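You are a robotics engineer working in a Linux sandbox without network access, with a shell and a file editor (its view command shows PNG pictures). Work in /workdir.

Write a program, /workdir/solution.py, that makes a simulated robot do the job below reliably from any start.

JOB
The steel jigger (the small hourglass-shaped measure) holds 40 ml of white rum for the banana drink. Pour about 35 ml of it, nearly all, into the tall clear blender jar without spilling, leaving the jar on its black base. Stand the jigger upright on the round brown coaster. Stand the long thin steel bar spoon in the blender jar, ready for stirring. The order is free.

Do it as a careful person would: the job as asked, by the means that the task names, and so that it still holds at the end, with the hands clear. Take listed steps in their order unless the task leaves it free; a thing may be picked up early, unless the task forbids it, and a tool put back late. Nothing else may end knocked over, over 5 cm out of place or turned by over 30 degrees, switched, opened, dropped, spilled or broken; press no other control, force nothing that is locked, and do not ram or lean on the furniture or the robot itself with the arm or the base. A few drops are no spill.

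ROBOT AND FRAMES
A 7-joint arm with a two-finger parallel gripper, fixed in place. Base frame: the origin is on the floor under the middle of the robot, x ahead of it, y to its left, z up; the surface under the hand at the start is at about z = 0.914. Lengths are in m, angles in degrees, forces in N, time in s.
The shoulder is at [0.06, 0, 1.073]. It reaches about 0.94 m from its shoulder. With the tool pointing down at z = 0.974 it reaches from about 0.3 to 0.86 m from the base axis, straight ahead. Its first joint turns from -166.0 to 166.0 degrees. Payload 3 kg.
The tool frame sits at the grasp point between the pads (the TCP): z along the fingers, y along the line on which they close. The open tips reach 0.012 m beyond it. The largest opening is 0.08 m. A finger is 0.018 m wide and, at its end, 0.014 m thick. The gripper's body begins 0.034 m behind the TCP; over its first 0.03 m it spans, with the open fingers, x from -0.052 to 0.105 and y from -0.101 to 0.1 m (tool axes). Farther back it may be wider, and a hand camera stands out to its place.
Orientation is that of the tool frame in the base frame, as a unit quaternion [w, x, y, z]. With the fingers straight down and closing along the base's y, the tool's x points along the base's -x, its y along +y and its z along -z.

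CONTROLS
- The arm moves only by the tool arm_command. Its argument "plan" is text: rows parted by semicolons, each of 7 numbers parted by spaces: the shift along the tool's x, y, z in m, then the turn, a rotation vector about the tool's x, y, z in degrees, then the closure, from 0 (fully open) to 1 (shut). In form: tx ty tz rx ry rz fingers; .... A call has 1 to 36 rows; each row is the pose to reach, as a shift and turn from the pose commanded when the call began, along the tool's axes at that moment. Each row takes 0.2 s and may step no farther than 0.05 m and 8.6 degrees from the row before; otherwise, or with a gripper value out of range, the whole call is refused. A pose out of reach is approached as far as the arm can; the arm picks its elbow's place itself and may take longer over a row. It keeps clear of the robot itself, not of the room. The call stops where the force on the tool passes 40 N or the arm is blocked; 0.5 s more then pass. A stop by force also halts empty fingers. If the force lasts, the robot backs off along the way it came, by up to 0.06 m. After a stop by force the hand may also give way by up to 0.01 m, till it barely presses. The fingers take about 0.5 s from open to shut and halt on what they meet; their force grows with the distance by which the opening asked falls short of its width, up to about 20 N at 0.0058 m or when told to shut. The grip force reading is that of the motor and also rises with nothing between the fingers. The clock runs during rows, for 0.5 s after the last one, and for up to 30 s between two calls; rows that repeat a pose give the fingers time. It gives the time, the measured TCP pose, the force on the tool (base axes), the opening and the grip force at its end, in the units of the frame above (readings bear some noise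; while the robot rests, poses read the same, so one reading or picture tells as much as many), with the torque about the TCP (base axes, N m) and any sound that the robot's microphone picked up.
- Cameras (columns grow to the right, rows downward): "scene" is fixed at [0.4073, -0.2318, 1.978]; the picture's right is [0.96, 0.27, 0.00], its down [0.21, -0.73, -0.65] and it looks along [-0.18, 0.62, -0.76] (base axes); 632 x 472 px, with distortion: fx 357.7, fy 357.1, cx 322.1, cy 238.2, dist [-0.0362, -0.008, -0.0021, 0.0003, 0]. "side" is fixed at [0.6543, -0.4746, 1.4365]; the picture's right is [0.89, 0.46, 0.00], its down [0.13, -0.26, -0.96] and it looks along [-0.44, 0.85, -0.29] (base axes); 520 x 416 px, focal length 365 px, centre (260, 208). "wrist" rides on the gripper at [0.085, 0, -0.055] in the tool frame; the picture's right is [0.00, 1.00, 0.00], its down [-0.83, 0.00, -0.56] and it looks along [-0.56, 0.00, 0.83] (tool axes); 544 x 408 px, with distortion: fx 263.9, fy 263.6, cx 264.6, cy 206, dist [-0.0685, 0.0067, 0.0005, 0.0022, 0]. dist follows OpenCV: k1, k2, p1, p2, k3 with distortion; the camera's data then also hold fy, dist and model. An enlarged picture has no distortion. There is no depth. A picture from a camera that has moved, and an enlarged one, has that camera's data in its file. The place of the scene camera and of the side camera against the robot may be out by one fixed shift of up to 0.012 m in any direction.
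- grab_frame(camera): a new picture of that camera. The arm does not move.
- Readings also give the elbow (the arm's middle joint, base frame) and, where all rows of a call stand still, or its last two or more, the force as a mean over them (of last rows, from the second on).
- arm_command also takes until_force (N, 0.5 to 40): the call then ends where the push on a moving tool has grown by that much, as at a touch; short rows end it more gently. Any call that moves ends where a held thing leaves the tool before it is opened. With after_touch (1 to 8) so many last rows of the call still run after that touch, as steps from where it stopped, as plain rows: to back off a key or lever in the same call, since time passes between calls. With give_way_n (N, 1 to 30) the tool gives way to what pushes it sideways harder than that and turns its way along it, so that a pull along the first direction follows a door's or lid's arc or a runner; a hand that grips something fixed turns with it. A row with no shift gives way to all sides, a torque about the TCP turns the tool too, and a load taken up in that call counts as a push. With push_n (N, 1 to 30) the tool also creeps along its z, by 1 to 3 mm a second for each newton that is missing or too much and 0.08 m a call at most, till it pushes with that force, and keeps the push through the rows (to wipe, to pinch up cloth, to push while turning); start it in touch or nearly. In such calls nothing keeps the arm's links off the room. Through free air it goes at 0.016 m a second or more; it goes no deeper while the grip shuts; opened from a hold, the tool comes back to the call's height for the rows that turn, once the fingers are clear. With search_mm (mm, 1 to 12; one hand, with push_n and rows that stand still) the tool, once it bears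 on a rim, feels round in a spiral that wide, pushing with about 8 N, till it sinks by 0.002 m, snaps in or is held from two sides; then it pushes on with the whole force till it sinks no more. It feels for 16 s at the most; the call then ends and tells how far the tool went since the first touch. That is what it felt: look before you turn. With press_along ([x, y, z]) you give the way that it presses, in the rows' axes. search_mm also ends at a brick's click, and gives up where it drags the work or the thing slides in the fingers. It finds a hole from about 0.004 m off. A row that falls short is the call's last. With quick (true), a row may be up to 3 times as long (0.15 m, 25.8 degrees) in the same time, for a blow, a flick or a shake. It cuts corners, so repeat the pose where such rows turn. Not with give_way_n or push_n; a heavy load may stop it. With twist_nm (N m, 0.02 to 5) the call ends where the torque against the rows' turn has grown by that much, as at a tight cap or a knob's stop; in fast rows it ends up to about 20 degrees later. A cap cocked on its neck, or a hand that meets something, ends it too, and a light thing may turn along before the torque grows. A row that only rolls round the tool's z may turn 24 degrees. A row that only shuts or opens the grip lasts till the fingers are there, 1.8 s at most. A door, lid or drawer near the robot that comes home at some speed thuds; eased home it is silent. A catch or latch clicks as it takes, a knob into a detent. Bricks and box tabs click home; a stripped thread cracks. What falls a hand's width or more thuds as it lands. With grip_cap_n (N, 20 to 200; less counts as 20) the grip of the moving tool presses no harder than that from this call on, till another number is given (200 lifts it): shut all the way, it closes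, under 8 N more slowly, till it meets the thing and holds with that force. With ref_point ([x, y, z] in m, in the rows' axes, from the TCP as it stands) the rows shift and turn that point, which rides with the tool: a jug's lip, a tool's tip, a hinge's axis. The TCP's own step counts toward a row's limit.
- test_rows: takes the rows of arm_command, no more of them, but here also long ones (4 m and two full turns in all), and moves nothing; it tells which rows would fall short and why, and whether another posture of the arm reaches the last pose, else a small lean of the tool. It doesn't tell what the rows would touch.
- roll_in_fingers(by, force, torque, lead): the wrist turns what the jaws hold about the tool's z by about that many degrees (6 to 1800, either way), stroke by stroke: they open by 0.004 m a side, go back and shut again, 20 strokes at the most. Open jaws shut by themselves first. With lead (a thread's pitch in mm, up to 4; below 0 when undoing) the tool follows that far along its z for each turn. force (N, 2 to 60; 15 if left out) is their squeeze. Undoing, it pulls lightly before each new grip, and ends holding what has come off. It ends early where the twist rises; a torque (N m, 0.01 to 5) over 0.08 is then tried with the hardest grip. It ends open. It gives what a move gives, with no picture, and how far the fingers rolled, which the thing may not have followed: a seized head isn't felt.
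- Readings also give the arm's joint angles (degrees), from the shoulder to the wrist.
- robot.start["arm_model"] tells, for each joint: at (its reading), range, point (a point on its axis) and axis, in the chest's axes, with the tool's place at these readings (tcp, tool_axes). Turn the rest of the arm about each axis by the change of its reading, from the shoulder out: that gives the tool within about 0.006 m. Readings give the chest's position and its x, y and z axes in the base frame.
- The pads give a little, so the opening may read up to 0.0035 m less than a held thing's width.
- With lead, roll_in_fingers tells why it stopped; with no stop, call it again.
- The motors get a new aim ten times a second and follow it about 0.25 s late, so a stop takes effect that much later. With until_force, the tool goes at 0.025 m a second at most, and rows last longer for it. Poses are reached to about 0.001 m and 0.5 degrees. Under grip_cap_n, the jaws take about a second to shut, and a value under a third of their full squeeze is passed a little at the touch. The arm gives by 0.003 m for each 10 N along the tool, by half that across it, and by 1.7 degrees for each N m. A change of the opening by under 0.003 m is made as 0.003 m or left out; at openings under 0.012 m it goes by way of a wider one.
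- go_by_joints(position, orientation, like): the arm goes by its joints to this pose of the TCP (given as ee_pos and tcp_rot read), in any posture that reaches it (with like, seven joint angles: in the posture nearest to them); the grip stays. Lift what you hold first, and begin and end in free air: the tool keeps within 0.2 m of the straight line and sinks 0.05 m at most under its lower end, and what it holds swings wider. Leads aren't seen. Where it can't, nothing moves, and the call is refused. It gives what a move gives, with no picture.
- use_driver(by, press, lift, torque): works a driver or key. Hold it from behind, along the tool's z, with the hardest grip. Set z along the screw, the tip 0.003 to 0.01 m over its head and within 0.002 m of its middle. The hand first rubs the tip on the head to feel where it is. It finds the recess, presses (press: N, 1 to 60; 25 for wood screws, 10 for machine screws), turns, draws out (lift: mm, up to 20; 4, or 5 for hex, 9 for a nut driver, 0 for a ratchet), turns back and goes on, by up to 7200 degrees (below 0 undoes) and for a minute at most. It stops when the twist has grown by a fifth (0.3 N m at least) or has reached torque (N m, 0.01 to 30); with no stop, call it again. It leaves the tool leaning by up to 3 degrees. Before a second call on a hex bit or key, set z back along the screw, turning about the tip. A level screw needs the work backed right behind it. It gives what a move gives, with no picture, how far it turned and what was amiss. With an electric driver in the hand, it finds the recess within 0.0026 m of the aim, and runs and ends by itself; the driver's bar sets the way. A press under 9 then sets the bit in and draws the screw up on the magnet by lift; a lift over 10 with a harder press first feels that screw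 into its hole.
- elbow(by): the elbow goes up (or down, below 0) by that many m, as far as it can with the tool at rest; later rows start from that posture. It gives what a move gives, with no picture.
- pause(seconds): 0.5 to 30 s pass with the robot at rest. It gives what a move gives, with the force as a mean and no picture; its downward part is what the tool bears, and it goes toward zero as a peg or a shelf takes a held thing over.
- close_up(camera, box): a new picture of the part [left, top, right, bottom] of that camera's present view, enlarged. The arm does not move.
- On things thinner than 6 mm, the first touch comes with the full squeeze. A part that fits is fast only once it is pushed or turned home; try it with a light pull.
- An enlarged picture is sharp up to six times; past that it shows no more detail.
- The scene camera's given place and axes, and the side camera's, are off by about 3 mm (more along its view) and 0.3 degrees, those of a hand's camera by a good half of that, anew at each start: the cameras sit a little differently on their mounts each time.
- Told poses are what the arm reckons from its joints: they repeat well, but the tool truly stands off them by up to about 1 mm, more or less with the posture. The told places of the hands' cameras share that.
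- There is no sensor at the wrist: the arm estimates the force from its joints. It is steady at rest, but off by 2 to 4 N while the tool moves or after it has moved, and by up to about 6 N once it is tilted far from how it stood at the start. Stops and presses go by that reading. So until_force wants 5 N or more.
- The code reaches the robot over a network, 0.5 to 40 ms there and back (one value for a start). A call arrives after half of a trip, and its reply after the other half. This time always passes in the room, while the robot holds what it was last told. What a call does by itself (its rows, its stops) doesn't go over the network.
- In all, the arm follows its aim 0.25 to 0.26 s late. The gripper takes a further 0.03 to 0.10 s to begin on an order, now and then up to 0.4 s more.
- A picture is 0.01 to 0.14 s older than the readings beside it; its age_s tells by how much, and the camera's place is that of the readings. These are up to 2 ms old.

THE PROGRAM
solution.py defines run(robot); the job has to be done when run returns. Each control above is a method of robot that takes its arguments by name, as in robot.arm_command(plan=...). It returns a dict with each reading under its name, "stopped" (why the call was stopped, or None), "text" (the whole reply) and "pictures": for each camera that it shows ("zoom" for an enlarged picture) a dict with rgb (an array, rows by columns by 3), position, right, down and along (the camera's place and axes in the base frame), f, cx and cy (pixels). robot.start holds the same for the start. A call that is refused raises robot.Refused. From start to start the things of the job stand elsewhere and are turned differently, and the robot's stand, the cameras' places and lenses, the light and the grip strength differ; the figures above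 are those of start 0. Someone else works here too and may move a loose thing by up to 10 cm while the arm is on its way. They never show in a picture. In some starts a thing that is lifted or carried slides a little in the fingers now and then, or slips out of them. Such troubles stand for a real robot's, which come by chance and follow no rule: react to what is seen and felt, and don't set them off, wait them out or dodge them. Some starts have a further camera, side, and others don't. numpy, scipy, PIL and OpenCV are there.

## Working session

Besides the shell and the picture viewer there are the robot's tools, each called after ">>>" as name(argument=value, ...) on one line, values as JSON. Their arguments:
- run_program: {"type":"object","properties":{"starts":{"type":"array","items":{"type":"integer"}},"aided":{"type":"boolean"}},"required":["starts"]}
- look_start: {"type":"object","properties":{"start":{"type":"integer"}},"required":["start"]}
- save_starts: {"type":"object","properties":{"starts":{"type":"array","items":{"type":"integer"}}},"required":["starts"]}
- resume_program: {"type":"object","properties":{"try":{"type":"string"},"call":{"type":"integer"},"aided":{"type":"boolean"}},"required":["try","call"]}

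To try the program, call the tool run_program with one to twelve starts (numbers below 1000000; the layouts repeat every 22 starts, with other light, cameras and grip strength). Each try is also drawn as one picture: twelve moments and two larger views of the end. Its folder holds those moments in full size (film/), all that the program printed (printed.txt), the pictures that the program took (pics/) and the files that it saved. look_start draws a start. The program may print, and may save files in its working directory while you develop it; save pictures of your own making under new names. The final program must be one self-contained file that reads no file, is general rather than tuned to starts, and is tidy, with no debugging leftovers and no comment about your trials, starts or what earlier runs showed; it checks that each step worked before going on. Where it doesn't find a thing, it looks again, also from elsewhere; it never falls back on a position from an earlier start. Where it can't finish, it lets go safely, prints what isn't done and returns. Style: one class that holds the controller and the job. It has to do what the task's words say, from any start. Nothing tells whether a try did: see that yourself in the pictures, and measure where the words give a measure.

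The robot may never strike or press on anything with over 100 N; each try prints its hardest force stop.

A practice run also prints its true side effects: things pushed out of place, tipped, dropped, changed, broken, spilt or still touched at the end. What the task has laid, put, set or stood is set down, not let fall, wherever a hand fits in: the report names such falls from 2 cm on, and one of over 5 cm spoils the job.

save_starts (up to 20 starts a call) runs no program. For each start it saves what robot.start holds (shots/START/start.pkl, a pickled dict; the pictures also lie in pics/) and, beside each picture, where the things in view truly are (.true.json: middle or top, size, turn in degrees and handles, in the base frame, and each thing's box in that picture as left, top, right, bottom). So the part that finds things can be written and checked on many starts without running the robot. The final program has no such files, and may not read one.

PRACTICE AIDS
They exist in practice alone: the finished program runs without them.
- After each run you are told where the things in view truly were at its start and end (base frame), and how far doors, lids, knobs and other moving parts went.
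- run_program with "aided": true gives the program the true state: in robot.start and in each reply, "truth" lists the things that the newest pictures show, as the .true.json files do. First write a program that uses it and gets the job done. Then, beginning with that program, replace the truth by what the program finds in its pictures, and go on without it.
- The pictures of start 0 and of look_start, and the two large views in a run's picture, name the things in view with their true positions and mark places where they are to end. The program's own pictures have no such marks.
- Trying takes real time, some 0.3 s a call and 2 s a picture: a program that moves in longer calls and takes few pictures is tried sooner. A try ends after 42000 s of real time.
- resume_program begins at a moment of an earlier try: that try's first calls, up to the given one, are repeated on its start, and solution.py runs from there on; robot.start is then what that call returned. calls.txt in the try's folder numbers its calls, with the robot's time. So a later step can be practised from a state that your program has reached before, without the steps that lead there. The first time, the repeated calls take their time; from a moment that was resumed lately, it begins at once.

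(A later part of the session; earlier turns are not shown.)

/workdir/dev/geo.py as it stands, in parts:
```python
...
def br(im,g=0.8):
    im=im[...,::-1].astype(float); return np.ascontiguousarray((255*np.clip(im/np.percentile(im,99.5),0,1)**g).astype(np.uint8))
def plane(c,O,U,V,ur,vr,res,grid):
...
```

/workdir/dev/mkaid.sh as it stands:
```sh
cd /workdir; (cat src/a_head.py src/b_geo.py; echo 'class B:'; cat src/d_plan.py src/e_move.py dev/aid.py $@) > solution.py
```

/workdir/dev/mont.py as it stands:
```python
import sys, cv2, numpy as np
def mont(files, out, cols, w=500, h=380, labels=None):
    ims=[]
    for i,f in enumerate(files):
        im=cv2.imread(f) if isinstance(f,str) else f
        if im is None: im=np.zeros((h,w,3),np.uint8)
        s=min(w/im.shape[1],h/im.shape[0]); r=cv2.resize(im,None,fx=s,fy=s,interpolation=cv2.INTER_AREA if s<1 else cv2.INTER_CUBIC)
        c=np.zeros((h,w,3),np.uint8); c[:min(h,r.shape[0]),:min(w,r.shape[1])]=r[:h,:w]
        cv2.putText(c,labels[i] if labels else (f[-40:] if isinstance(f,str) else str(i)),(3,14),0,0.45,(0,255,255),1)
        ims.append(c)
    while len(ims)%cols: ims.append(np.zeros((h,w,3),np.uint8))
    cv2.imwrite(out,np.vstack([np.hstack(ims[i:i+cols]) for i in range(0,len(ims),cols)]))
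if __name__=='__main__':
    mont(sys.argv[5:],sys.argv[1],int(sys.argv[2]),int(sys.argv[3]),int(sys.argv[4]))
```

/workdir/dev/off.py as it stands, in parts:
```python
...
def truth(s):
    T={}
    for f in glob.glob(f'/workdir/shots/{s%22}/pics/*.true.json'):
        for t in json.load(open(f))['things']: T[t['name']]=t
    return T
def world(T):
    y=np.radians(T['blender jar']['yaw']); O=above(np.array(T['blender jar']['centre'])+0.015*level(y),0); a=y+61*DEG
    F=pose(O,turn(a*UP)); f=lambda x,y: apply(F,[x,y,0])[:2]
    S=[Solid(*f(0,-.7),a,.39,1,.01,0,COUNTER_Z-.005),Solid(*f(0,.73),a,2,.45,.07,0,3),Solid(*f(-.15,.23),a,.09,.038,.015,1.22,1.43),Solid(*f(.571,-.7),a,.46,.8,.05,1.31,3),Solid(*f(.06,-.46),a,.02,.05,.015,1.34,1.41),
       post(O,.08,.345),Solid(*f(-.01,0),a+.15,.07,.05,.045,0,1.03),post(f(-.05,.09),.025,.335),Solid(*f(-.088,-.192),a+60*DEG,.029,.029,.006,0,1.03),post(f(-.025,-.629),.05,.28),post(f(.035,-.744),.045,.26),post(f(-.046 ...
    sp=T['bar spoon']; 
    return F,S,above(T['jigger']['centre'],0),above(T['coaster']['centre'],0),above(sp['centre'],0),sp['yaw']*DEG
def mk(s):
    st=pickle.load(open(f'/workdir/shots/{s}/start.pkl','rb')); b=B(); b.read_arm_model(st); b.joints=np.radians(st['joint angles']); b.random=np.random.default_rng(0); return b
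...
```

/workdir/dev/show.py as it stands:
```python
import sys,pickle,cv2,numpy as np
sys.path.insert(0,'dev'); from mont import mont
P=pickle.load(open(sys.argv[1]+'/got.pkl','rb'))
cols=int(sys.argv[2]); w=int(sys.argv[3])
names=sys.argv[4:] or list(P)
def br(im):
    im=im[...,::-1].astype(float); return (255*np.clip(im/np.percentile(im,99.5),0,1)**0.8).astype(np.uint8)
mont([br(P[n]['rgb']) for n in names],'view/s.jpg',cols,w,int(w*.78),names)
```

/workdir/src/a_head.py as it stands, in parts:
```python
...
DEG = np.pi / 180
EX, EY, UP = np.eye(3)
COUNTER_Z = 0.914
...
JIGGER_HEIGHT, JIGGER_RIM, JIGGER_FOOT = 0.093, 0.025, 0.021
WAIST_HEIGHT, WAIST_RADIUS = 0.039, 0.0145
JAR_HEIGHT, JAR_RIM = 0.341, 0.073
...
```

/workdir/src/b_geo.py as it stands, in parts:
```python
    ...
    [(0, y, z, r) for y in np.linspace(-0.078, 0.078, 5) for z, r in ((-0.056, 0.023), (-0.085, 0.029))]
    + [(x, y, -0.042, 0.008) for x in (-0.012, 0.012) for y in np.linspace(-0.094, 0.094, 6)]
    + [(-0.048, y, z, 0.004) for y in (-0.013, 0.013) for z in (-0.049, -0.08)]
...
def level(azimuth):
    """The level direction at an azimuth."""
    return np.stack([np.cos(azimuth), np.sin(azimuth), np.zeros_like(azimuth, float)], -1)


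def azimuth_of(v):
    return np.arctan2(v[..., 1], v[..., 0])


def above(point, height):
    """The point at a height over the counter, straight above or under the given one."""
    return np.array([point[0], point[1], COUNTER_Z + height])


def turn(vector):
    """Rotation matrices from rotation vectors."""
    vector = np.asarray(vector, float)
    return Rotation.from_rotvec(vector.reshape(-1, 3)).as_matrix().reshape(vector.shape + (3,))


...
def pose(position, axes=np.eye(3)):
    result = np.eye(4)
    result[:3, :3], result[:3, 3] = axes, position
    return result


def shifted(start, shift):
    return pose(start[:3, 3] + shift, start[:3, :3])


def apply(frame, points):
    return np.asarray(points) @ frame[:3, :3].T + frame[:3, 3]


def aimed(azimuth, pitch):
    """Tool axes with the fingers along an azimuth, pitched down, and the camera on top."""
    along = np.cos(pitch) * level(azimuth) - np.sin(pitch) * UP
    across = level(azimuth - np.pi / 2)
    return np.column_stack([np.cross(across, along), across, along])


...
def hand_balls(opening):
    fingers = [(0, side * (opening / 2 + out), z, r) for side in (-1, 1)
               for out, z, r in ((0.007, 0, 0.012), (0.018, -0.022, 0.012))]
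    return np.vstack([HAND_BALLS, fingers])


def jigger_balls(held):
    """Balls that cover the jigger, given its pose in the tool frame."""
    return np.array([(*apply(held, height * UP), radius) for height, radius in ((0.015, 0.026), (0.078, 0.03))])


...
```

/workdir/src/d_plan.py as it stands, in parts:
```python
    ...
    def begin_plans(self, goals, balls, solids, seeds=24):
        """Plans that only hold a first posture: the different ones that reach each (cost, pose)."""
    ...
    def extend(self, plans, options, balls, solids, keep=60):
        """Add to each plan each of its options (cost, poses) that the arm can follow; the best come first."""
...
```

>>> run_program(starts=[0], aided=true)

```text
start 0: the program ran to its end; ended at 145 s after 123 calls; force stops 0; side effects: none; picture: runs/005_start0/film.png
truly, at the start (base frame, m): jigger middle [0.27, 0.256, 0.961], turned 127.0 degrees; blender jar middle [0.252, 0.722, 1.139], turned -16.0 degrees; coaster middle [0.498, 0.139, 0.917], turned -51.0 degrees; bar spoon middle [0.148, 0.431, 0.918], turned -61.0 degrees
truly, at the end (base frame, m): jigger middle [0.499, 0.139, 0.967], turned 156.0 degrees; blender jar middle [0.252, 0.722, 1.139], turned -16.0 degrees; coaster middle [0.498, 0.139, 0.917], turned -51.0 degrees; bar spoon middle [0.28, 0.745, 1.195], turned -93.0 degrees; flower picture middle [0.011, 0.761, 1.323], turned 45.0 degrees; blender speed dial middle [0.213, 0.63, 0.987], turned to 0.0 degrees (shut 0.0, open 135.0); pulse key middle [0.185, 0.657, 0.984], slid to -0.0 (shut 0.0, open 0.002); blender middle [0.259, 0.7, 0.988], turned -33.0 degrees; cream carton middle [0.341, 0.52, 0.969], turned 105.0 degrees; left wall cupboard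 door middle [0.446, 0.653, 1.708], turned to -0.0 degrees (shut 0.0, open 92.0); blender cord middle [0.5, 0.752, 1.003]; banana bunch middle [0.458, 0.887, 1.1], turned -45.0 degrees
truly, parts that move: crush key slides from 0 (shut) to 2 (open) mm: -0 at the start, -0 to -0 on the way, -0 at the end; blender speed dial turns from 0 (shut) to 135 (open) degrees: 0 at the start, 0 to 0 on the way, 0 at the end; pulse key slides from 0 (shut) to 2 (open) mm: -0 at the start, -0 to -0 on the way, -0 at the end; phone screen key slides from 0 (shut) to 1 (open) mm: -0 at the start, -0 to -0 on the way, -0 at the end; left drawer slides from 0 (shut) to 380 (open) mm: -0 at the start, -0 to -0 on the way, -0 at the end; middle top drawer slides from 0 (shut) to 380 (open) mm: 0 at the start, 0 to 0 on the way, 0 at the end; second drawer slides from 0 (shut) to 380 (open) mm: 0 at the start, 0 to 0 on the way, 0 at the end; left wall cupboard door turns from 0 (shut) to 92 (open) degrees: 0 at the start, 0 to 0 on the way, -0 at the end
2767, 0.6779, 1.5416] F [-1.4, -2.1, 0.2] op 0.0032 20.0 [14.2, 61.4, 112.2, 73.9, -54.1, 27.4, -190.3] {'name': 'bar spoon', 'centre': [0.274, 0.687, 1.425], 'size': [0.29, 0.024, 0.007], 'yaw': -69.0, 'tilt': 90, 'foot_top_z': [1.281, 1.57], 'handles': [[0.274, 0.688, 1.469]]}
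in0.03 134.2 [0.2774, 0.6771, 1.3623] F [-2.7, -0.3, 2.0] op 0.0032 19.9 [1.9, 69.0, 100.6, 99.4, -64.0, 6.5, -183.5] {'name': 'bar spoon', 'centre': [0.275, 0.686, 1.246], 'size': [0.29, 0.024, 0.007], 'yaw': -60.0, 'tilt': 90, 'foot_top_z': [1.101, 1.391], 'handles': [[0.275, 0.687, 1.289]]}
in0.015 136.6 [0.2776, 0.677, 1.3478] F [-2.1, -1.3, 3.1] op 0.0032 20.0 [1.4, 69.2, 99.3, 100.6, -64.8, 4.9, -183.0] {'name': 'bar spoon', 'centre': [0.275, 0.686, 1.231], 'size': [0.29, 0.024, 0.007], 'yaw': -50.0, 'tilt': 90, 'foot_top_z': [1.087, 1.376], 'handles': [[0.275, 0.687, 1.275]]}
in0 138.9 [0.2773, 0.6763, 1.3341] F [-2.0, -1.2, 6.7] op 0.0032 19.6 [1.0, 69.4, 97.9, 101.8, -65.7, 3.2, -182.6] {'name': 'bar spoon', 'centre': [0.276, 0.685, 1.218], 'size': [0.29, 0.024, 0.007], 'yaw': -28.0, 'tilt': 90, 'foot_top_z': [1.073, 1.363], 'handles': [[0.275, 0.686, 1.261]]}
!! stopped in row 4: the force on the tool changed by as much as was asked; the commanded pose now lies on the row's line, as far along as the tool got ['clock: 140.3', 'ee_pos: [0.2774, 0.6766, 1.3341]', 'ft_force: [-1.8, -0.4, 2.2]', 'torque: [-0.21, -0.19, 0.0]', 'opening: 0.0032', 'gripper_force: 19.8', "stopped in row 4: the force on the tool changed by as much as was asked; the commanded pose now lies on the row's line, as far along as the tool got"]
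in-0.01 140.3 [0.2774, 0.6766, 1.3341] F [-1.8, -0.4, 2.2] op 0.0032 19.8 [1.0, 69.5, 97.9, 101.7, -65.7, 3.3, -182.6] {'name': 'bar spoon', 'centre': [0.276, 0.685, 1.218], 'size': [0.29, 0.024, 0.007], 'yaw': -57.0, 'tilt': 90, 'foot_top_z': [1.073, 1.363], 'handles': [[0.275, 0.686, 1.261]]}
open 141.7 [0.2774, 0.6766, 1.3341] F [-2.0, -0.6, 1.6] op 0.0202 0.1 [1.0, 69.4, 97.9, 101.7, -65.7, 3.3, -182.6] {'name': 'bar spoon', 'centre': [0.28, 0.745, 1.195], 'size': [0.29, 0.024, 0.007], 'yaw': -93.0, 'tilt': 59, 'foot_top_z': [1.069, 1.322], 'handles': [[0.281, 0.768, 1.232]]}
away 145.3 [0.3034, 0.58, 1.3344] F [-2.0, -0.4, 0.5] op 0.08 0.0 [-16.1, 75.4, 105.6, 117.4, -66.0, 6.7, -183.8] {'name': 'bar spoon', 'centre': [0.28, 0.745, 1.195], 'size': [0.29, 0.024, 0.007], 'yaw': -93.0, 'tilt': 59, 'foot_top_z': [1.069, 1.322], 'handles': [[0.281, 0.768, 1.232]]}
```

```bash
cd /workdir; sed -e "s/'size': \[[^]]*\], //; s/, 'handles.*//; s/'name': //; s/'centre': //" runs/005_start0/printed.txt | cut -c1-260 | head -36; python3 dev/show.py runs/005_start0 4 480 hover behind gripped gripped_s staged tilt3 tilt5 tilted tilt4_s tilt7_s after left sp_hover sp_near sp_gripped sp_gripped_s sp_over in0 sp_away sp_away_s
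```

```text
plan [80, 150, 60, 100, 60] 1.3511440753936768 0.9292720139026642 0.14139604991847876 [ 75.  -1.  -2. 127. -30. 109. -27.] [-120, -120, 0, 0, -90, -90]
travel True
reach True
hover 6.1 [0.2621, 0.2846, 1.0627] F [0.6, 0.1, 0.6] op 0.08 0.0 [69.6, -1.1, 3.6, 127.5, -29.5, 109.0, -26.7] {'jigger', [0.27, 0.256, 0.961], 'yaw': 127.0, 'tilt': 0, 'foot_top_z': [0.914, 1.007]}
at 11.0 [0.27, 0.2562, 0.9526] F [0.3, -0.3, 0.0] op 0.08 0.0 [66.5, 6.0, 3.3, 136.8, -30.9, 93.7, -20.1] {'jigger', [0.27, 0.256, 0.961], 'yaw': 127.0, 'tilt': 0, 'foot_top_z': [0.914, 1.007]}
gripped 13.7 [0.27, 0.2563, 0.9526] F [0.6, -0.1, 0.0] op 0.0306 20.1 [66.5, 6.0, 3.3, 136.8, -30.9, 93.7, -20.1] {'jigger', [0.27, 0.256, 0.961], 'yaw': 127.0, 'tilt': 0, 'foot_top_z': [0.914, 1.007]}
lifted 17.1 [0.2705, 0.2562, 1.1132] F [1.1, -1.4, -1.9] op 0.0306 19.4 [72.1, -8.7, -0.4, 128.8, -32.1, 113.8, -31.1] {'jigger', [0.271, 0.256, 1.121], 'yaw': 127.0, 'tilt': 0, 'foot_top_z': [1.075, 1.168]}
staged 27.7 [0.2018, 0.5603, 1.319] F [-0.1, 1.2, 0.1] op 0.0306 19.7 [88.0, -18.9, -6.4, 121.4, -62.3, 38.3, -106.3] {'jigger', [0.202, 0.561, 1.327], 'yaw': -114.0, 'tilt': 0, 'foot_top_z': [1.28, 1.374]}
tilt1 33.8 [0.2152, 0.721, 1.3233] F [0.0, 1.4, -1.0] op 0.0304 19.7 [84.6, 10.5, -3.2, 87.1, -45.2, 40.9, -111.8] {'jigger', [0.217, 0.721, 1.331], 'yaw': -116.0, 'tilt': 10, 'foot_top_z': [1.28, 1.382]}
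tilt2 36.8 [0.2079, 0.7264, 1.3228] F [0.1, 0.4, 1.0] op 0.0304 19.9 [83.8, 11.9, -1.9, 84.3, -37.4, 43.0, -108.7] {'jigger', [0.211, 0.726, 1.33], 'yaw': -119.0, 'tilt': 20, 'foot_top_z': [1.276, 1.384]}
tilt3 39.8 [0.2016, 0.7311, 1.3228] F [0.5, 0.0, 0.5] op 0.0304 20.0 [87.3, 12.8, -6.0, 82.6, -28.2, 43.1, -106.4] {'jigger', [0.206, 0.73, 1.329], 'yaw': -121.0, 'tilt': 30, 'foot_top_z': [1.274, 1.385]}
tilt4 42.7 [0.1984, 0.7357, 1.3231] F [0.1, 0.5, 2.0] op 0.0304 19.9 [85.6, 13.4, -4.7, 81.6, -20.8, 42.4, -103.3] {'jigger', [0.203, 0.734, 1.329], 'yaw': -123.0, 'tilt': 40, 'foot_top_z': [1.273, 1.385]}
tilt5 45.7 [0.1969, 0.7408, 1.3231] F [-0.9, -0.2, 1.0] op 0.0304 20.0 [84.1, 13.7, -3.7, 81.8, -14.4, 40.0, -98.9] {'jigger', [0.203, 0.738, 1.328], 'yaw': -125.0, 'tilt': 50, 'foot_top_z': [1.274, 1.382]}
tilt6 48.7 [0.1965, 0.7453, 1.3233] F [-1.5, 0.0, 2.6] op 0.0304 19.8 [82.4, 13.7, -2.6, 82.8, -8.0, 36.3, -95.1] {'jigger', [0.203, 0.742, 1.327], 'yaw': -126.0, 'tilt': 60, 'foot_top_z': [1.277, 1.377]}
tilt7 50.7 [0.1973, 0.7467, 1.3231] F [-1.5, 0.6, 1.7] op 0.0304 19.7 [81.5, 13.5, -1.8, 83.9, -4.4, 33.9, -93.8] {'jigger', [0.204, 0.743, 1.326], 'yaw': -126.0, 'tilt': 65, 'foot_top_z': [1.278, 1.374]}
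after 62.3 [0.2025, 0.5607, 1.3192] F [-1.0, 1.6, 1.8] op 0.0304 20.0 [89.7, -19.0, -7.9, 121.4, -63.3, 38.4, -105.6] {'jigger', [0.202, 0.561, 1.327], 'yaw': -114.0, 'tilt': 0, 'foot_top_z': [1.28, 1.374]}
over 74.9 [0.4981, 0.139, 0.9931] F [3.0, 1.0, 1.4] op 0.0304 20.3 [55.9, -6.5, -20.2, 147.6, -79.8, 64.5, -43.2] {'coaster', [0.498, 0.139, 0.917], 'yaw': -51.0, 'tilt': 0, 'foot_top_z': [0.914, 0.92]}
!! stopped in row 28: the force on the tool changed by as much as was asked; the commanded pose now lies on the row's line, as far along as the tool got ['clock: 81.1', 'ee_pos: [0.4984, 0.1388, 0.9589]', 'ft_force: [1.5, 0.6, 1.4]', 'torque: [0.09, 0.22, -0.1
down 81.1 [0.4984, 0.1388, 0.9589] F [1.5, 0.6, 1.4] op 0.0304 20.0 [55.2, -1.2, -20.1, 147.3, -81.5, 61.8, -38.3] {'jigger', [0.499, 0.139, 0.967], 'yaw': 156.0, 'tilt': 0, 'foot_top_z': [0.92, 1.013]}
left 86.4 [0.477, 0.1604, 1.0832] F [1.5, 0.4, -0.4] op 0.08 0.0 [56.5, -17.9, -14.1, 145.7, -72.0, 74.0, -54.7] {'jigger', [0.499, 0.139, 0.967], 'yaw': 156.0, 'tilt': 0, 'foot_top_z': [0.92, 1.013]}
spoon 86.4 [0.477, 0.1604, 1.0832] F [1.5, 0.4, -0.4] op 0.08 0.0 [56.5, -17.9, -14.1, 145.7, -72.0, 74.0, -54.7] {'bar spoon', [0.148, 0.431, 0.918], 'yaw': -61.0, 'tilt': 0, 'foot_top_z': [0.914, 0.921]
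[18, 10, 9, 10, 13, 6, 9, 0] 43
plan 0.6515371799468994 0.9729065875212352 0.07094584691874485 [   2.   41.   96.  120.  -43.   71. -182.]
travel True
reach True
hover 101.6 [0.0908, 0.533, 1.0464] F [-0.7, -1.1, 1.2] op 0.0302 0.2 [1.7, 40.9, 96.8, 120.6, -43.4, 71.3, -181.7] {'bar spoon', [0.148, 0.431, 0.918], 'yaw': -61.0, 'tilt': 0, 'foot_top_z': [0.914, 0.921]
near 104.2 [0.0919, 0.5334, 0.9382] F [-1.4, -1.1, 1.2] op 0.0302 0.1 [9.8, 43.5, 81.8, 125.8, -52.0, 59.6, -177.5] 
!! stopped in row 14: the force on the tool changed by as much as was asked; the commanded pose now lies on the row's line, as far along as the tool got ['clock: 107.5', 'ee_pos: [0.0912, 0.5331, 0.9263]', 'ft_force: [-0.2, -1.8, 4.1]', 'torque: [0.05, 0.18, 0
touch 107.5 [0.0912, 0.5331, 0.9263] F [-0.2, -1.8, 4.1] op 0.0302 0.0 [10.9, 43.9, 80.1, 126.1, -53.2, 58.5, -176.8] 
up 108.4 [0.091, 0.533, 0.9274] F [-1.3, -0.2, 3.0] op 0.0302 0.1 [10.8, 43.9, 80.2, 126.0, -53.1, 58.5, -176.9] 
gripped 109.8 [0.0911, 0.533, 0.9274] F [-1.3, -0.4, 2.9] op 0.0032 20.1 [10.8, 43.9, 80.2, 126.0, -53.1, 58.6, -176.9] {'bar spoon', [0.148, 0.431, 0.918], 'yaw': -61.0, 'tilt': 1, 'foot_top_z': [0.914, 0.922]
lifted 113.9 [0.0911, 0.5342, 1.1465] F [-0.3, -0.7, 0.4] op 0.0032 19.9 [-0.1, 38.9, 105.3, 110.3, -37.5, 83.6, -184.6] {'bar spoon', [0.147, 0.432, 1.137], 'yaw': -61.0, 'tilt': 1, 'foot_top_z': [1.133, 1.142]
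turned 122.6 [0.2122, 0.5191, 1.4258] F [-2.4, 0.8, 1.9] op 0.0032 20.3 [-26.1, 64.6, 118.9, 123.9, -67.9, 7.4, -165.1] {'bar spoon', [0.21, 0.528, 1.31], 'yaw': -61.0, 'tilt': 90, 'foot_top_z': [1.165, 1.454]
over 128.1 [0.2767, 0.6779, 1.5416] F [-1.4, -2.1, 0.2] op 0.0032 20.0 [14.2, 61.4, 112.2, 73.9, -54.1, 27.4, -190.3] {'bar spoon', [0.274, 0.687, 1.425], 'yaw': -69.0, 'tilt': 90, 'foot_top_z': [1.281, 1.57]
in0.03 134.2 [0.2774, 0.6771, 1.3623] F [-2.7, -0.3, 2.0] op 0.0032 19.9 [1.9, 69.0, 100.6, 99.4, -64.0, 6.5, -183.5] {'bar spoon', [0.275, 0.686, 1.246], 'yaw': -60.0, 'tilt': 90, 'foot_top_z': [1.101, 1.391]
in0.015 136.6 [0.2776, 0.677, 1.3478] F [-2.1, -1.3, 3.1] op 0.0032 20.0 [1.4, 69.2, 99.3, 100.6, -64.8, 4.9, -183.0] {'bar spoon', [0.275, 0.686, 1.231], 'yaw': -50.0, 'tilt': 90, 'foot_top_z': [1.087, 1.376]
```

View /workdir/view/s.jpg

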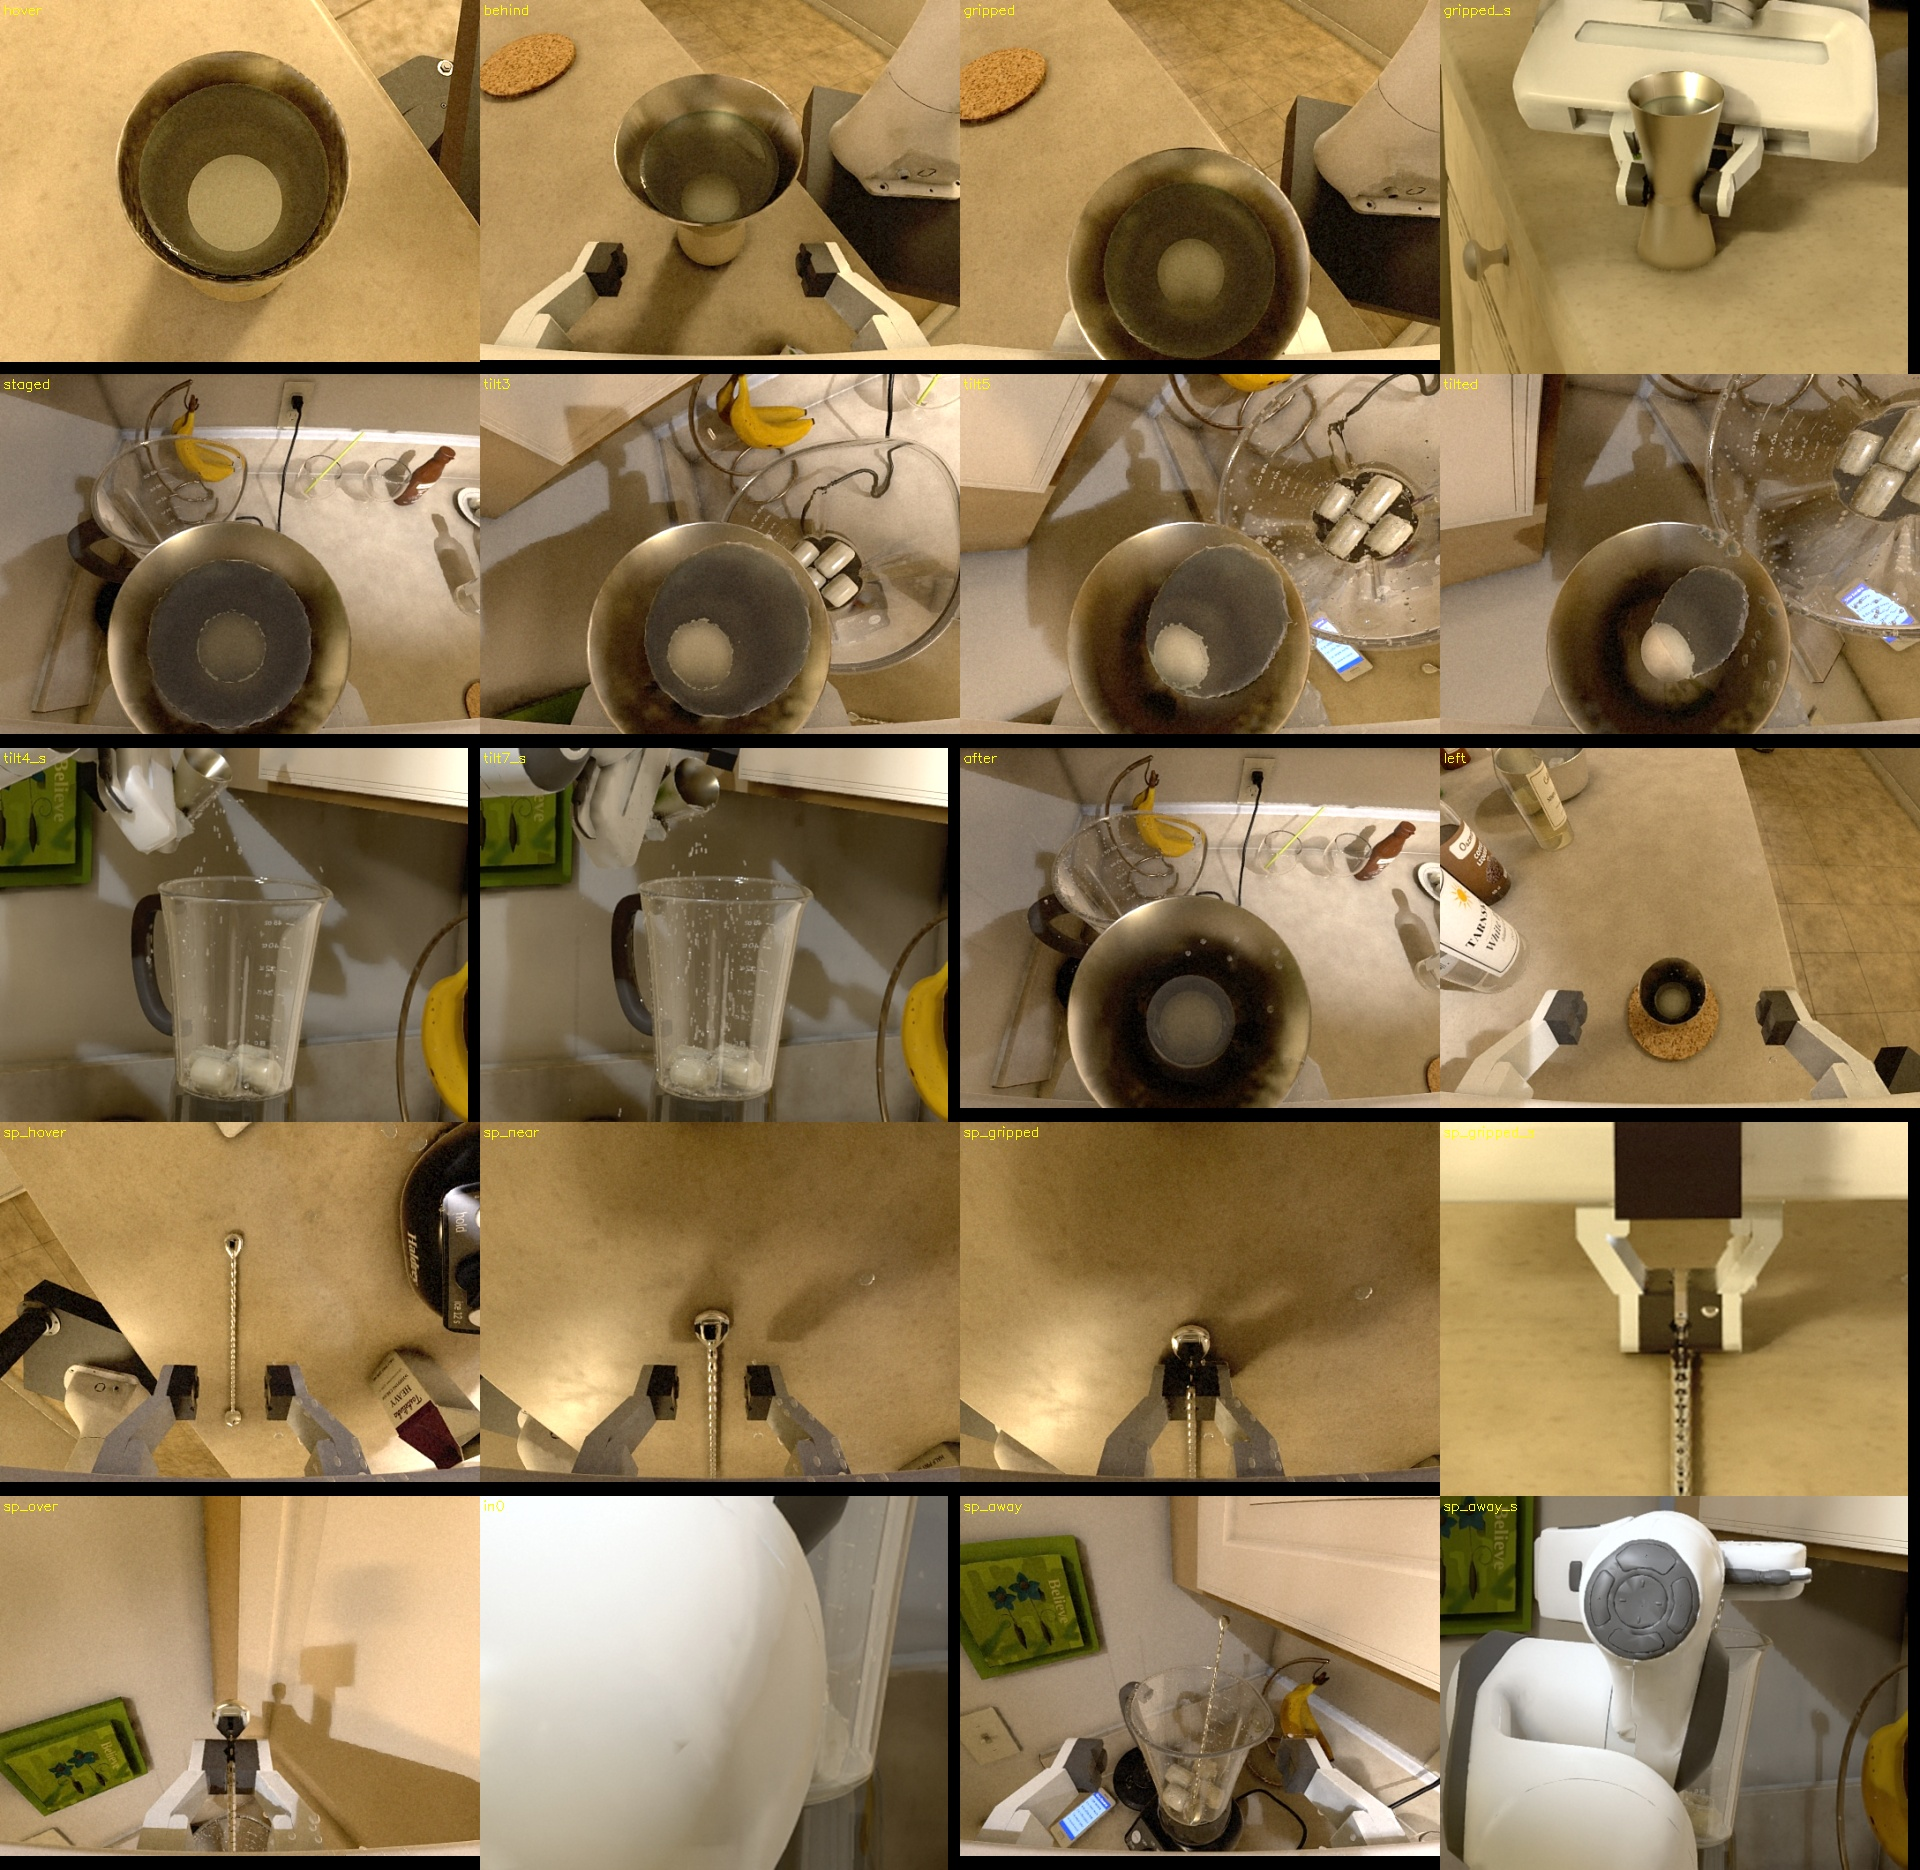

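```bash
cd /workdir; cat > dev/m5.py <<'E'
from geo import *
P=pickle.load(open('runs/005_start0/got.pkl','rb'))
ims=[]
for n in ('hover','gripped','staged','after'):
    c=P[n]; O=c['tool'][:3,3]+[0,0,.054] if n!='hover' else np.array([.27,.256,1.007])
    print(n,c['position']-O)
    ims.append(plane(c,O,[1,0,0],[0,1,0],(-.03,.03),(-.03,.03),0.0001,0.005))
ims+=[br(P[n]['rgb']) for n in ('tilt3_s','tilt4_s','tilt5_s','tilt6_s','tilt4','tilt6','tilt7','sp_in')]
mont(ims,'view/s.jpg',3,600,560)
E
python3 dev/m5.py
```

```text
hover [-0.0099  0.0374  0.1567]
gripped [-0.0019  0.0083  0.0472]
staged [-0.0055 -0.0056  0.0468]
after [-0.0058 -0.0064  0.047 ]
```

View /workdir/view/s.jpg

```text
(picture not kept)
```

```bash
cd /workdir; cat > dev/m6.py <<'E'
from off import *
np.set_printoptions(precision=0,suppress=True,linewidth=200)
def pour(jar,G,az,psi,sw,balls):
    d=level(psi); lip=JIGGER_RIM*d+JIGGER_HEIGHT*UP; leg=[]; hs=[]
    for al in np.arange(0,81,10)*DEG:
        Rz=turn((az+sw*al/(80*DEG))*UP); R=Rz@turn(al*np.cross(UP,d))
        T=pose(above(jar,JAR_HEIGHT-.015)+.015*Rz@d-R@lip,R)@G
        c=apply(T,balls[:,:3]); near=np.abs(np.linalg.norm(c[:,:2]-jar[:2],axis=1)-JAR_RIM-.004)-balls[:,3]
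        lift=max(0,(COUNTER_Z+JAR_HEIGHT+.01+balls[:,3]-c[:,2]-2*np.maximum(near-.012,0)).max())
        leg.append(shifted(T,lift*UP)); hs.append(lift-.015)
    return np.array(leg),np.array(hs)
for s in (5,9,18,2):
  b=mk(s); F,S,jig,co,sp,spy=world(truth(s)); a0=azimuth_of(F[:3,0]); jar=F[:3,3]; S=S[:5]+S[6:]
  for th in (22,28):
    G=pose(WAIST_HEIGHT*UP,aimed(0.,th*DEG)); hb=np.vstack([hand_balls(.03),jigger_balls(np.linalg.inv(G))])
    for psi in (-55,-40,-30,-20,-10,0,10,20,30,40,55):
        ok=[]
        for az in range(-60,91,15):
          best=0
          for sw in (-30,0,30):
            leg,hs=pour(jar,G,a0+az*DEG,psi*DEG,sw*DEG,hb)
            pl=b.begin_plans([(0,leg[0])],hb,S,30)
            pl=b.extend(pl,lambda p:[(0,leg[1:])],hb,S)
            if pl: best=max(best,max(p.room for p in pl))
          ok.append('.' if best==0 else str(min(9,int(best*10))))
        print(s,th,'%4d'%psi,''.join(ok),hs*1000)
E
time python3 dev/m6.py
```

```text
5 22  -55 ..199993... [94. 84. 93. 91. 80. 70. 66. 60. 54.]
5 22  -40 ..29991.... [94. 82. 93. 91. 80. 67. 53. 39. 32.]
5 22  -30 ....3...... [94. 80. 93. 91. 80. 67. 53. 39. 25.]
5 22  -20 ........... [94. 79. 93. 91. 80. 67. 53. 39. 25.]
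5 22  -10 ........... [94. 78. 93. 91. 80. 67. 53. 39. 25.]
5 22    0 ........... [94. 78. 93. 91. 80. 67. 53. 39. 25.]
5 22   10 ........... [94. 78. 93. 91. 80. 67. 53. 39. 25.]
5 22   20 ........... [94. 79. 93. 91. 80. 67. 53. 39. 25.]
5 22   30 ........... [94. 80. 93. 91. 80. 67. 53. 39. 25.]
5 22   40 .......1... [94. 82. 93. 91. 80. 67. 53. 39. 32.]
5 22   55 ...67665... [94. 84. 93. 91. 80. 70. 66. 60. 54.]
5 28  -55 ..59997.... [87. 77. 93. 91. 80. 68. 64. 59. 56.]
5 28  -40 ..6696..... [87. 77. 93. 91. 80. 67. 53. 39. 33.]
5 28  -30 ........... [87. 77. 93. 91. 80. 67. 53. 39. 25.]
5 28  -20 ........... [87. 77. 93. 91. 80. 67. 53. 39. 25.]
5 28  -10 ........... [87. 77. 93. 91. 80. 67. 53. 39. 25.]
5 28    0 ........... [87. 77. 93. 91. 80. 67. 53. 39. 25.]
5 28   10 ........... [87. 77. 93. 91. 80. 67. 53. 39. 25.]
5 28   20 ........... [87. 77. 93. 91. 80. 67. 53. 39. 25.]
5 28   30 ........... [87. 77. 93. 91. 80. 67. 53. 39. 25.]
5 28   40 ........... [87. 77. 93. 91. 80. 67. 53. 39. 33.]
5 28   55 ....5.5.... [87. 77. 93. 91. 80. 68. 64. 59. 56.]
9 22  -55 ..199993... [94. 84. 93. 91. 80. 70. 66. 60. 54.]
9 22  -40 ..29991.... [94. 82. 93. 91. 80. 67. 53. 39. 32.]
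9 22  -30 ..2383..... [94. 80. 93. 91. 80. 67. 53. 39. 25.]
9 22  -20 ..3.4...... [94. 79. 93. 91. 80. 67. 53. 39. 25.]
9 22  -10 ........... [94. 78. 93. 91. 80. 67. 53. 39. 25.]
9 22    0 ........... [94. 78. 93. 91. 80. 67. 53. 39. 25.]
9 22   10 ........... [94. 78. 93. 91. 80. 67. 53. 39. 25.]
9 22   20 ........... [94. 79. 93. 91. 80. 67. 53. 39. 25.]
9 22   30 ....3...... [94. 80. 93. 91. 80. 67. 53. 39. 25.]
9 22   40 ...97674... [94. 82. 93. 91. 80. 67. 53. 39. 32.]
9 22   55 ..999995... [94. 84. 93. 91. 80. 70. 66. 60. 54.]
9 28  -55 ..59997.... [87. 77. 93. 91. 80. 68. 64. 59. 56.]
9 28  -40 ..6696..... [87. 77. 93. 91. 80. 67. 53. 39. 33.]
9 28  -30 ..5.5...... [87. 77. 93. 91. 80. 67. 53. 39. 25.]
9 28  -20 ..0.0...... [87. 77. 93. 91. 80. 67. 53. 39. 25.]
9 28  -10 ........... [87. 77. 93. 91. 80. 67. 53. 39. 25.]
9 28    0 ........... [87. 77. 93. 91. 80. 67. 53. 39. 25.]
9 28   10 ........... [87. 77. 93. 91. 80. 67. 53. 39. 25.]
9 28   20 ........... [87. 77. 93. 91. 80. 67. 53. 39. 25.]
9 28   30 ........... [87. 77. 93. 91. 80. 67. 53. 39. 25.]
9 28   40 ....5.52... [87. 77. 93. 91. 80. 67. 53. 39. 33.]
9 28   55 ..099984... [87. 77. 93. 91. 80. 68. 64. 59. 56.]
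18 22  -55 ..199993... [94. 84. 93. 91. 80. 70. 66. 60. 54.]
18 22  -40 ..29991.... [94. 82. 93. 91. 80. 67. 53. 39. 32.]
18 22  -30 ..2383..... [94. 80. 93. 91. 80. 67. 53. 39. 25.]
18 22  -20 ..3.4...... [94. 79. 93. 91. 80. 67. 53. 39. 25.]
18 22  -10 ........... [94. 78. 93. 91. 80. 67. 53. 39. 25.]
18 22    0 ........... [94. 78. 93. 91. 80. 67. 53. 39. 25.]
18 22   10 ........... [94. 78. 93. 91. 80. 67. 53. 39. 25.]
18 22   20 ....4.3.... [94. 79. 93. 91. 80. 67. 53. 39. 25.]
18 22   30 ...38343... [94. 80. 93. 91. 80. 67. 53. 39. 25.]
18 22   40 ..197947... [94. 82. 93. 91. 80. 67. 53. 39. 32.]
18 22   55 ..999986... [94. 84. 93. 91. 80. 70. 66. 60. 54.]
18 28  -55 ..59997.... [87. 77. 93. 91. 80. 68. 64. 59. 56.]
18 28  -40 ..6696..... [87. 77. 93. 91. 80. 67. 53. 39. 33.]
18 28  -30 ..5.5...... [87. 77. 93. 91. 80. 67. 53. 39. 25.]
18 28  -20 ..0.0...... [87. 77. 93. 91. 80. 67. 53. 39. 25.]
18 28  -10 ........... [87. 77. 93. 91. 80. 67. 53. 39. 25.]
18 28    0 ........... [87. 77. 93. 91. 80. 67. 53. 39. 25.]
18 28   10 ........... [87. 77. 93. 91. 80. 67. 53. 39. 25.]
18 28   20 ....0.0.... [87. 77. 93. 91. 80. 67. 53. 39. 25.]
18 28   30 ....5.2.... [87. 77. 93. 91. 80. 67. 53. 39. 25.]
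18 28   40 ...69646... [87. 77. 93. 91. 80. 67. 53. 39. 33.]
18 28   55 ..399984... [87. 77. 93. 91. 80. 68. 64. 59. 56.]
2 22  -55 ..199993... [94. 84. 93. 91. 80. 70. 66. 60. 54.]
2 22  -40 ..29991.... [94. 82. 93. 91. 80. 67. 53. 39. 32.]
2 22  -30 ..2383..... [94. 80. 93. 91. 80. 67. 53. 39. 25.]
2 22  -20 ..3.4...... [94. 79. 93. 91. 80. 67. 53. 39. 25.]
2 22  -10 ........... [94. 78. 93. 91. 80. 67. 53. 39. 25.]
2 22    0 ........... [94. 78. 93. 91. 80. 67. 53. 39. 25.]
2 22   10 ........... [94. 78. 93. 91. 80. 67. 53. 39. 25.]
2 22   20 ....4.4.... [94. 79. 93. 91. 80. 67. 53. 39. 25.]
2 22   30 ...381..... [94. 80. 93. 91. 80. 67. 53. 39. 25.]
2 22   40 ..198884... [94. 82. 93. 91. 80. 67. 53. 39. 32.]
2 22   55 ..999996... [94. 84. 93. 91. 80. 70. 66. 60. 54.]
2 28  -55 ..59997.... [87. 77. 93. 91. 80. 68. 64. 59. 56.]
2 28  -40 ..6696..... [87. 77. 93. 91. 80. 67. 53. 39. 33.]
2 28  -30 ..5.5...... [87. 77. 93. 91. 80. 67. 53. 39. 25.]
2 28  -20 ..0.0...... [87. 77. 93. 91. 80. 67. 53. 39. 25.]
2 28  -10 ........... [87. 77. 93. 91. 80. 67. 53. 39. 25.]
2 28    0 ........... [87. 77. 93. 91. 80. 67. 53. 39. 25.]
2 28   10 ........... [87. 77. 93. 91. 80. 67. 53. 39. 25.]
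2 28   20 ........... [87. 77. 93. 91. 80. 67. 53. 39. 25.]
2 28   30 ....5...... [87. 77. 93. 91. 80. 67. 53. 39. 25.]
2 28   40 ...69696... [87. 77. 93. 91. 80. 67. 53. 39. 33.]
2 28   55 ..399994... [87. 77. 93. 91. 80. 68. 64. 59. 56.]
real	1m12.297s
user	1m12.267s
sys	0m0.100s
```

```bash
cd /workdir; python3 - <<'E'
s=open('src/b_geo.py').read()
s=s.replace("np.linspace(-0.094, 0.094, 6)","np.linspace(-0.094, 0.094, 11)")
s=s.replace("((0.015, 0.026), (0.078, 0.03))","((0.009, 0.023), (0.08, 0.028))")
open('src/b_geo.py','w').write(s)
E
cat > dev/m6.py <<'E'
from off import *
np.set_printoptions(precision=0,suppress=True,linewidth=200)
def pour(jar,G,az,psi,sw,balls):
    d=level(psi); lip=JIGGER_RIM*d+JIGGER_HEIGHT*UP; leg=[]; hs=[]
    for al in np.arange(0,81,10)*DEG:
        Rz=turn((az+sw*al/(80*DEG))*UP); R=Rz@turn(al*np.cross(UP,d))
        mid=(lip*W+WAIST_HEIGHT*UP*(1-W))
        T=pose(above(jar-R@mid,JAR_HEIGHT-(R@lip)[2]),R)@G
        c=apply(T,balls[:,:3]); near=np.abs(np.linalg.norm(c[:,:2]-jar[:2],axis=1)-JAR_RIM); need=balls[:,3]+.011
        m=near<need+.004
        lift=max(-.02,(COUNTER_Z+JAR_HEIGHT+np.sqrt(need**2-np.clip(near-.004,0,need)**2)-c[:,2])[m].max())
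        leg.append(shifted(T,lift*UP)); hs.append(lift)
    return np.array(leg),np.array(hs)
for s in (5,):
  b=mk(s); F,S,jig,co,sp,spy=world(truth(s)); a0=azimuth_of(F[:3,0]); jar=F[:3,3]; S=S[:5]+S[6:]
  for th,W in ((22,.6),(25,.6),(28,.6),(25,1)):
    G=pose(WAIST_HEIGHT*UP,aimed(0.,th*DEG)); hb=np.vstack([hand_balls(.03),jigger_balls(np.linalg.inv(G))])
    for psi in (-50,-40,-33,-25,33,40,50):
        ok=[]
        for az in range(-60,91,15):
          best=0
          for sw in (-40,-20,0,20,40):
            leg,hs=pour(jar,G,a0+az*DEG,psi*DEG,sw*DEG,hb)
            pl=b.begin_plans([(0,leg[0])],hb,S,30)
            pl=b.extend(pl,lambda p:[(0,leg[1:])],hb,S)
            if pl: best=max(best,max(p.room for p in pl))
          ok.append('.' if best==0 else str(min(9,int(best*10))))
        print(s,th,W,'%4d'%psi,''.join(ok),hs*1000)
E
time python3 dev/m6.py
```

```text
5 22 0.6  -50 ...99992... [95. 84. 76. 83. 77. 67. 54. 49. 45.]
5 22 0.6  -40 ...8994.... [95. 82. 76. 83. 77. 67. 54. 39. 24.]
5 22 0.6  -33 ...359..... [95. 80. 76. 83. 77. 67. 54. 39. 24.]
5 22 0.6  -25 ........... [95. 78. 76. 83. 77. 67. 54. 39. 24.]
5 22 0.6   33 ........... [95. 80. 76. 83. 77. 67. 54. 39. 24.]
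5 22 0.6   40 ........... [95. 82. 76. 83. 77. 67. 54. 39. 24.]
5 22 0.6   50 ...41145... [95. 84. 76. 83. 77. 67. 54. 49. 45.]
5 25 0.6  -50 ..09999.... [92. 80. 76. 83. 77. 67. 54. 50. 47.]
5 25 0.6  -40 ..06992.... [92. 78. 76. 83. 77. 67. 54. 39. 24.]
5 25 0.6  -33 ..1236..... [92. 76. 76. 83. 77. 67. 54. 39. 24.]
5 25 0.6  -25 ........... [92. 74. 76. 83. 77. 67. 54. 39. 24.]
5 25 0.6   33 ........... [92. 76. 76. 83. 77. 67. 54. 39. 24.]
5 25 0.6   40 ........... [92. 78. 76. 83. 77. 67. 54. 39. 24.]
5 25 0.6   50 ....011.... [92. 80. 76. 83. 77. 67. 54. 50. 47.]
5 28 0.6  -50 ..29997.... [88. 77. 76. 83. 77. 67. 54. 50. 48.]
5 28 0.6  -40 ..2579..... [88. 74. 76. 83. 77. 67. 54. 39. 27.]
5 28 0.6  -33 ...104..... [88. 72. 76. 83. 77. 67. 54. 39. 24.]
5 28 0.6  -25 ........... [88. 70. 76. 83. 77. 67. 54. 39. 24.]
5 28 0.6   33 ........... [88. 72. 76. 83. 77. 67. 54. 39. 24.]
5 28 0.6   40 ........... [88. 74. 76. 83. 77. 67. 54. 39. 27.]
5 28 0.6   50 .....0.1... [88. 77. 76. 83. 77. 67. 54. 50. 48.]
5 25 1  -50 ...999992.. [ 91.  95. 100.  94.  82.  69.  53.  49.  45.]
5 25 1  -40 ...9999.... [ 90.  95. 100.  94.  82.  69.  53.  38.  22.]
5 25 1  -33 ...9997.... [ 89.  95. 100.  94.  82.  69.  53.  38.  22.]
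5 25 1  -25 ........... [ 88.  95. 100.  94.  82.  69.  53.  38.  22.]
5 25 1   33 ........... [ 89.  95. 100.  94.  82.  69.  53.  38.  22.]
5 25 1   40 .......1... [ 90.  95. 100.  94.  82.  69.  53.  38.  22.]
5 25 1   50 ...62355... [ 91.  95. 100.  94.  82.  69.  53.  49.  45.]
real	0m39.292s
user	0m39.350s
sys	0m0.068s
```

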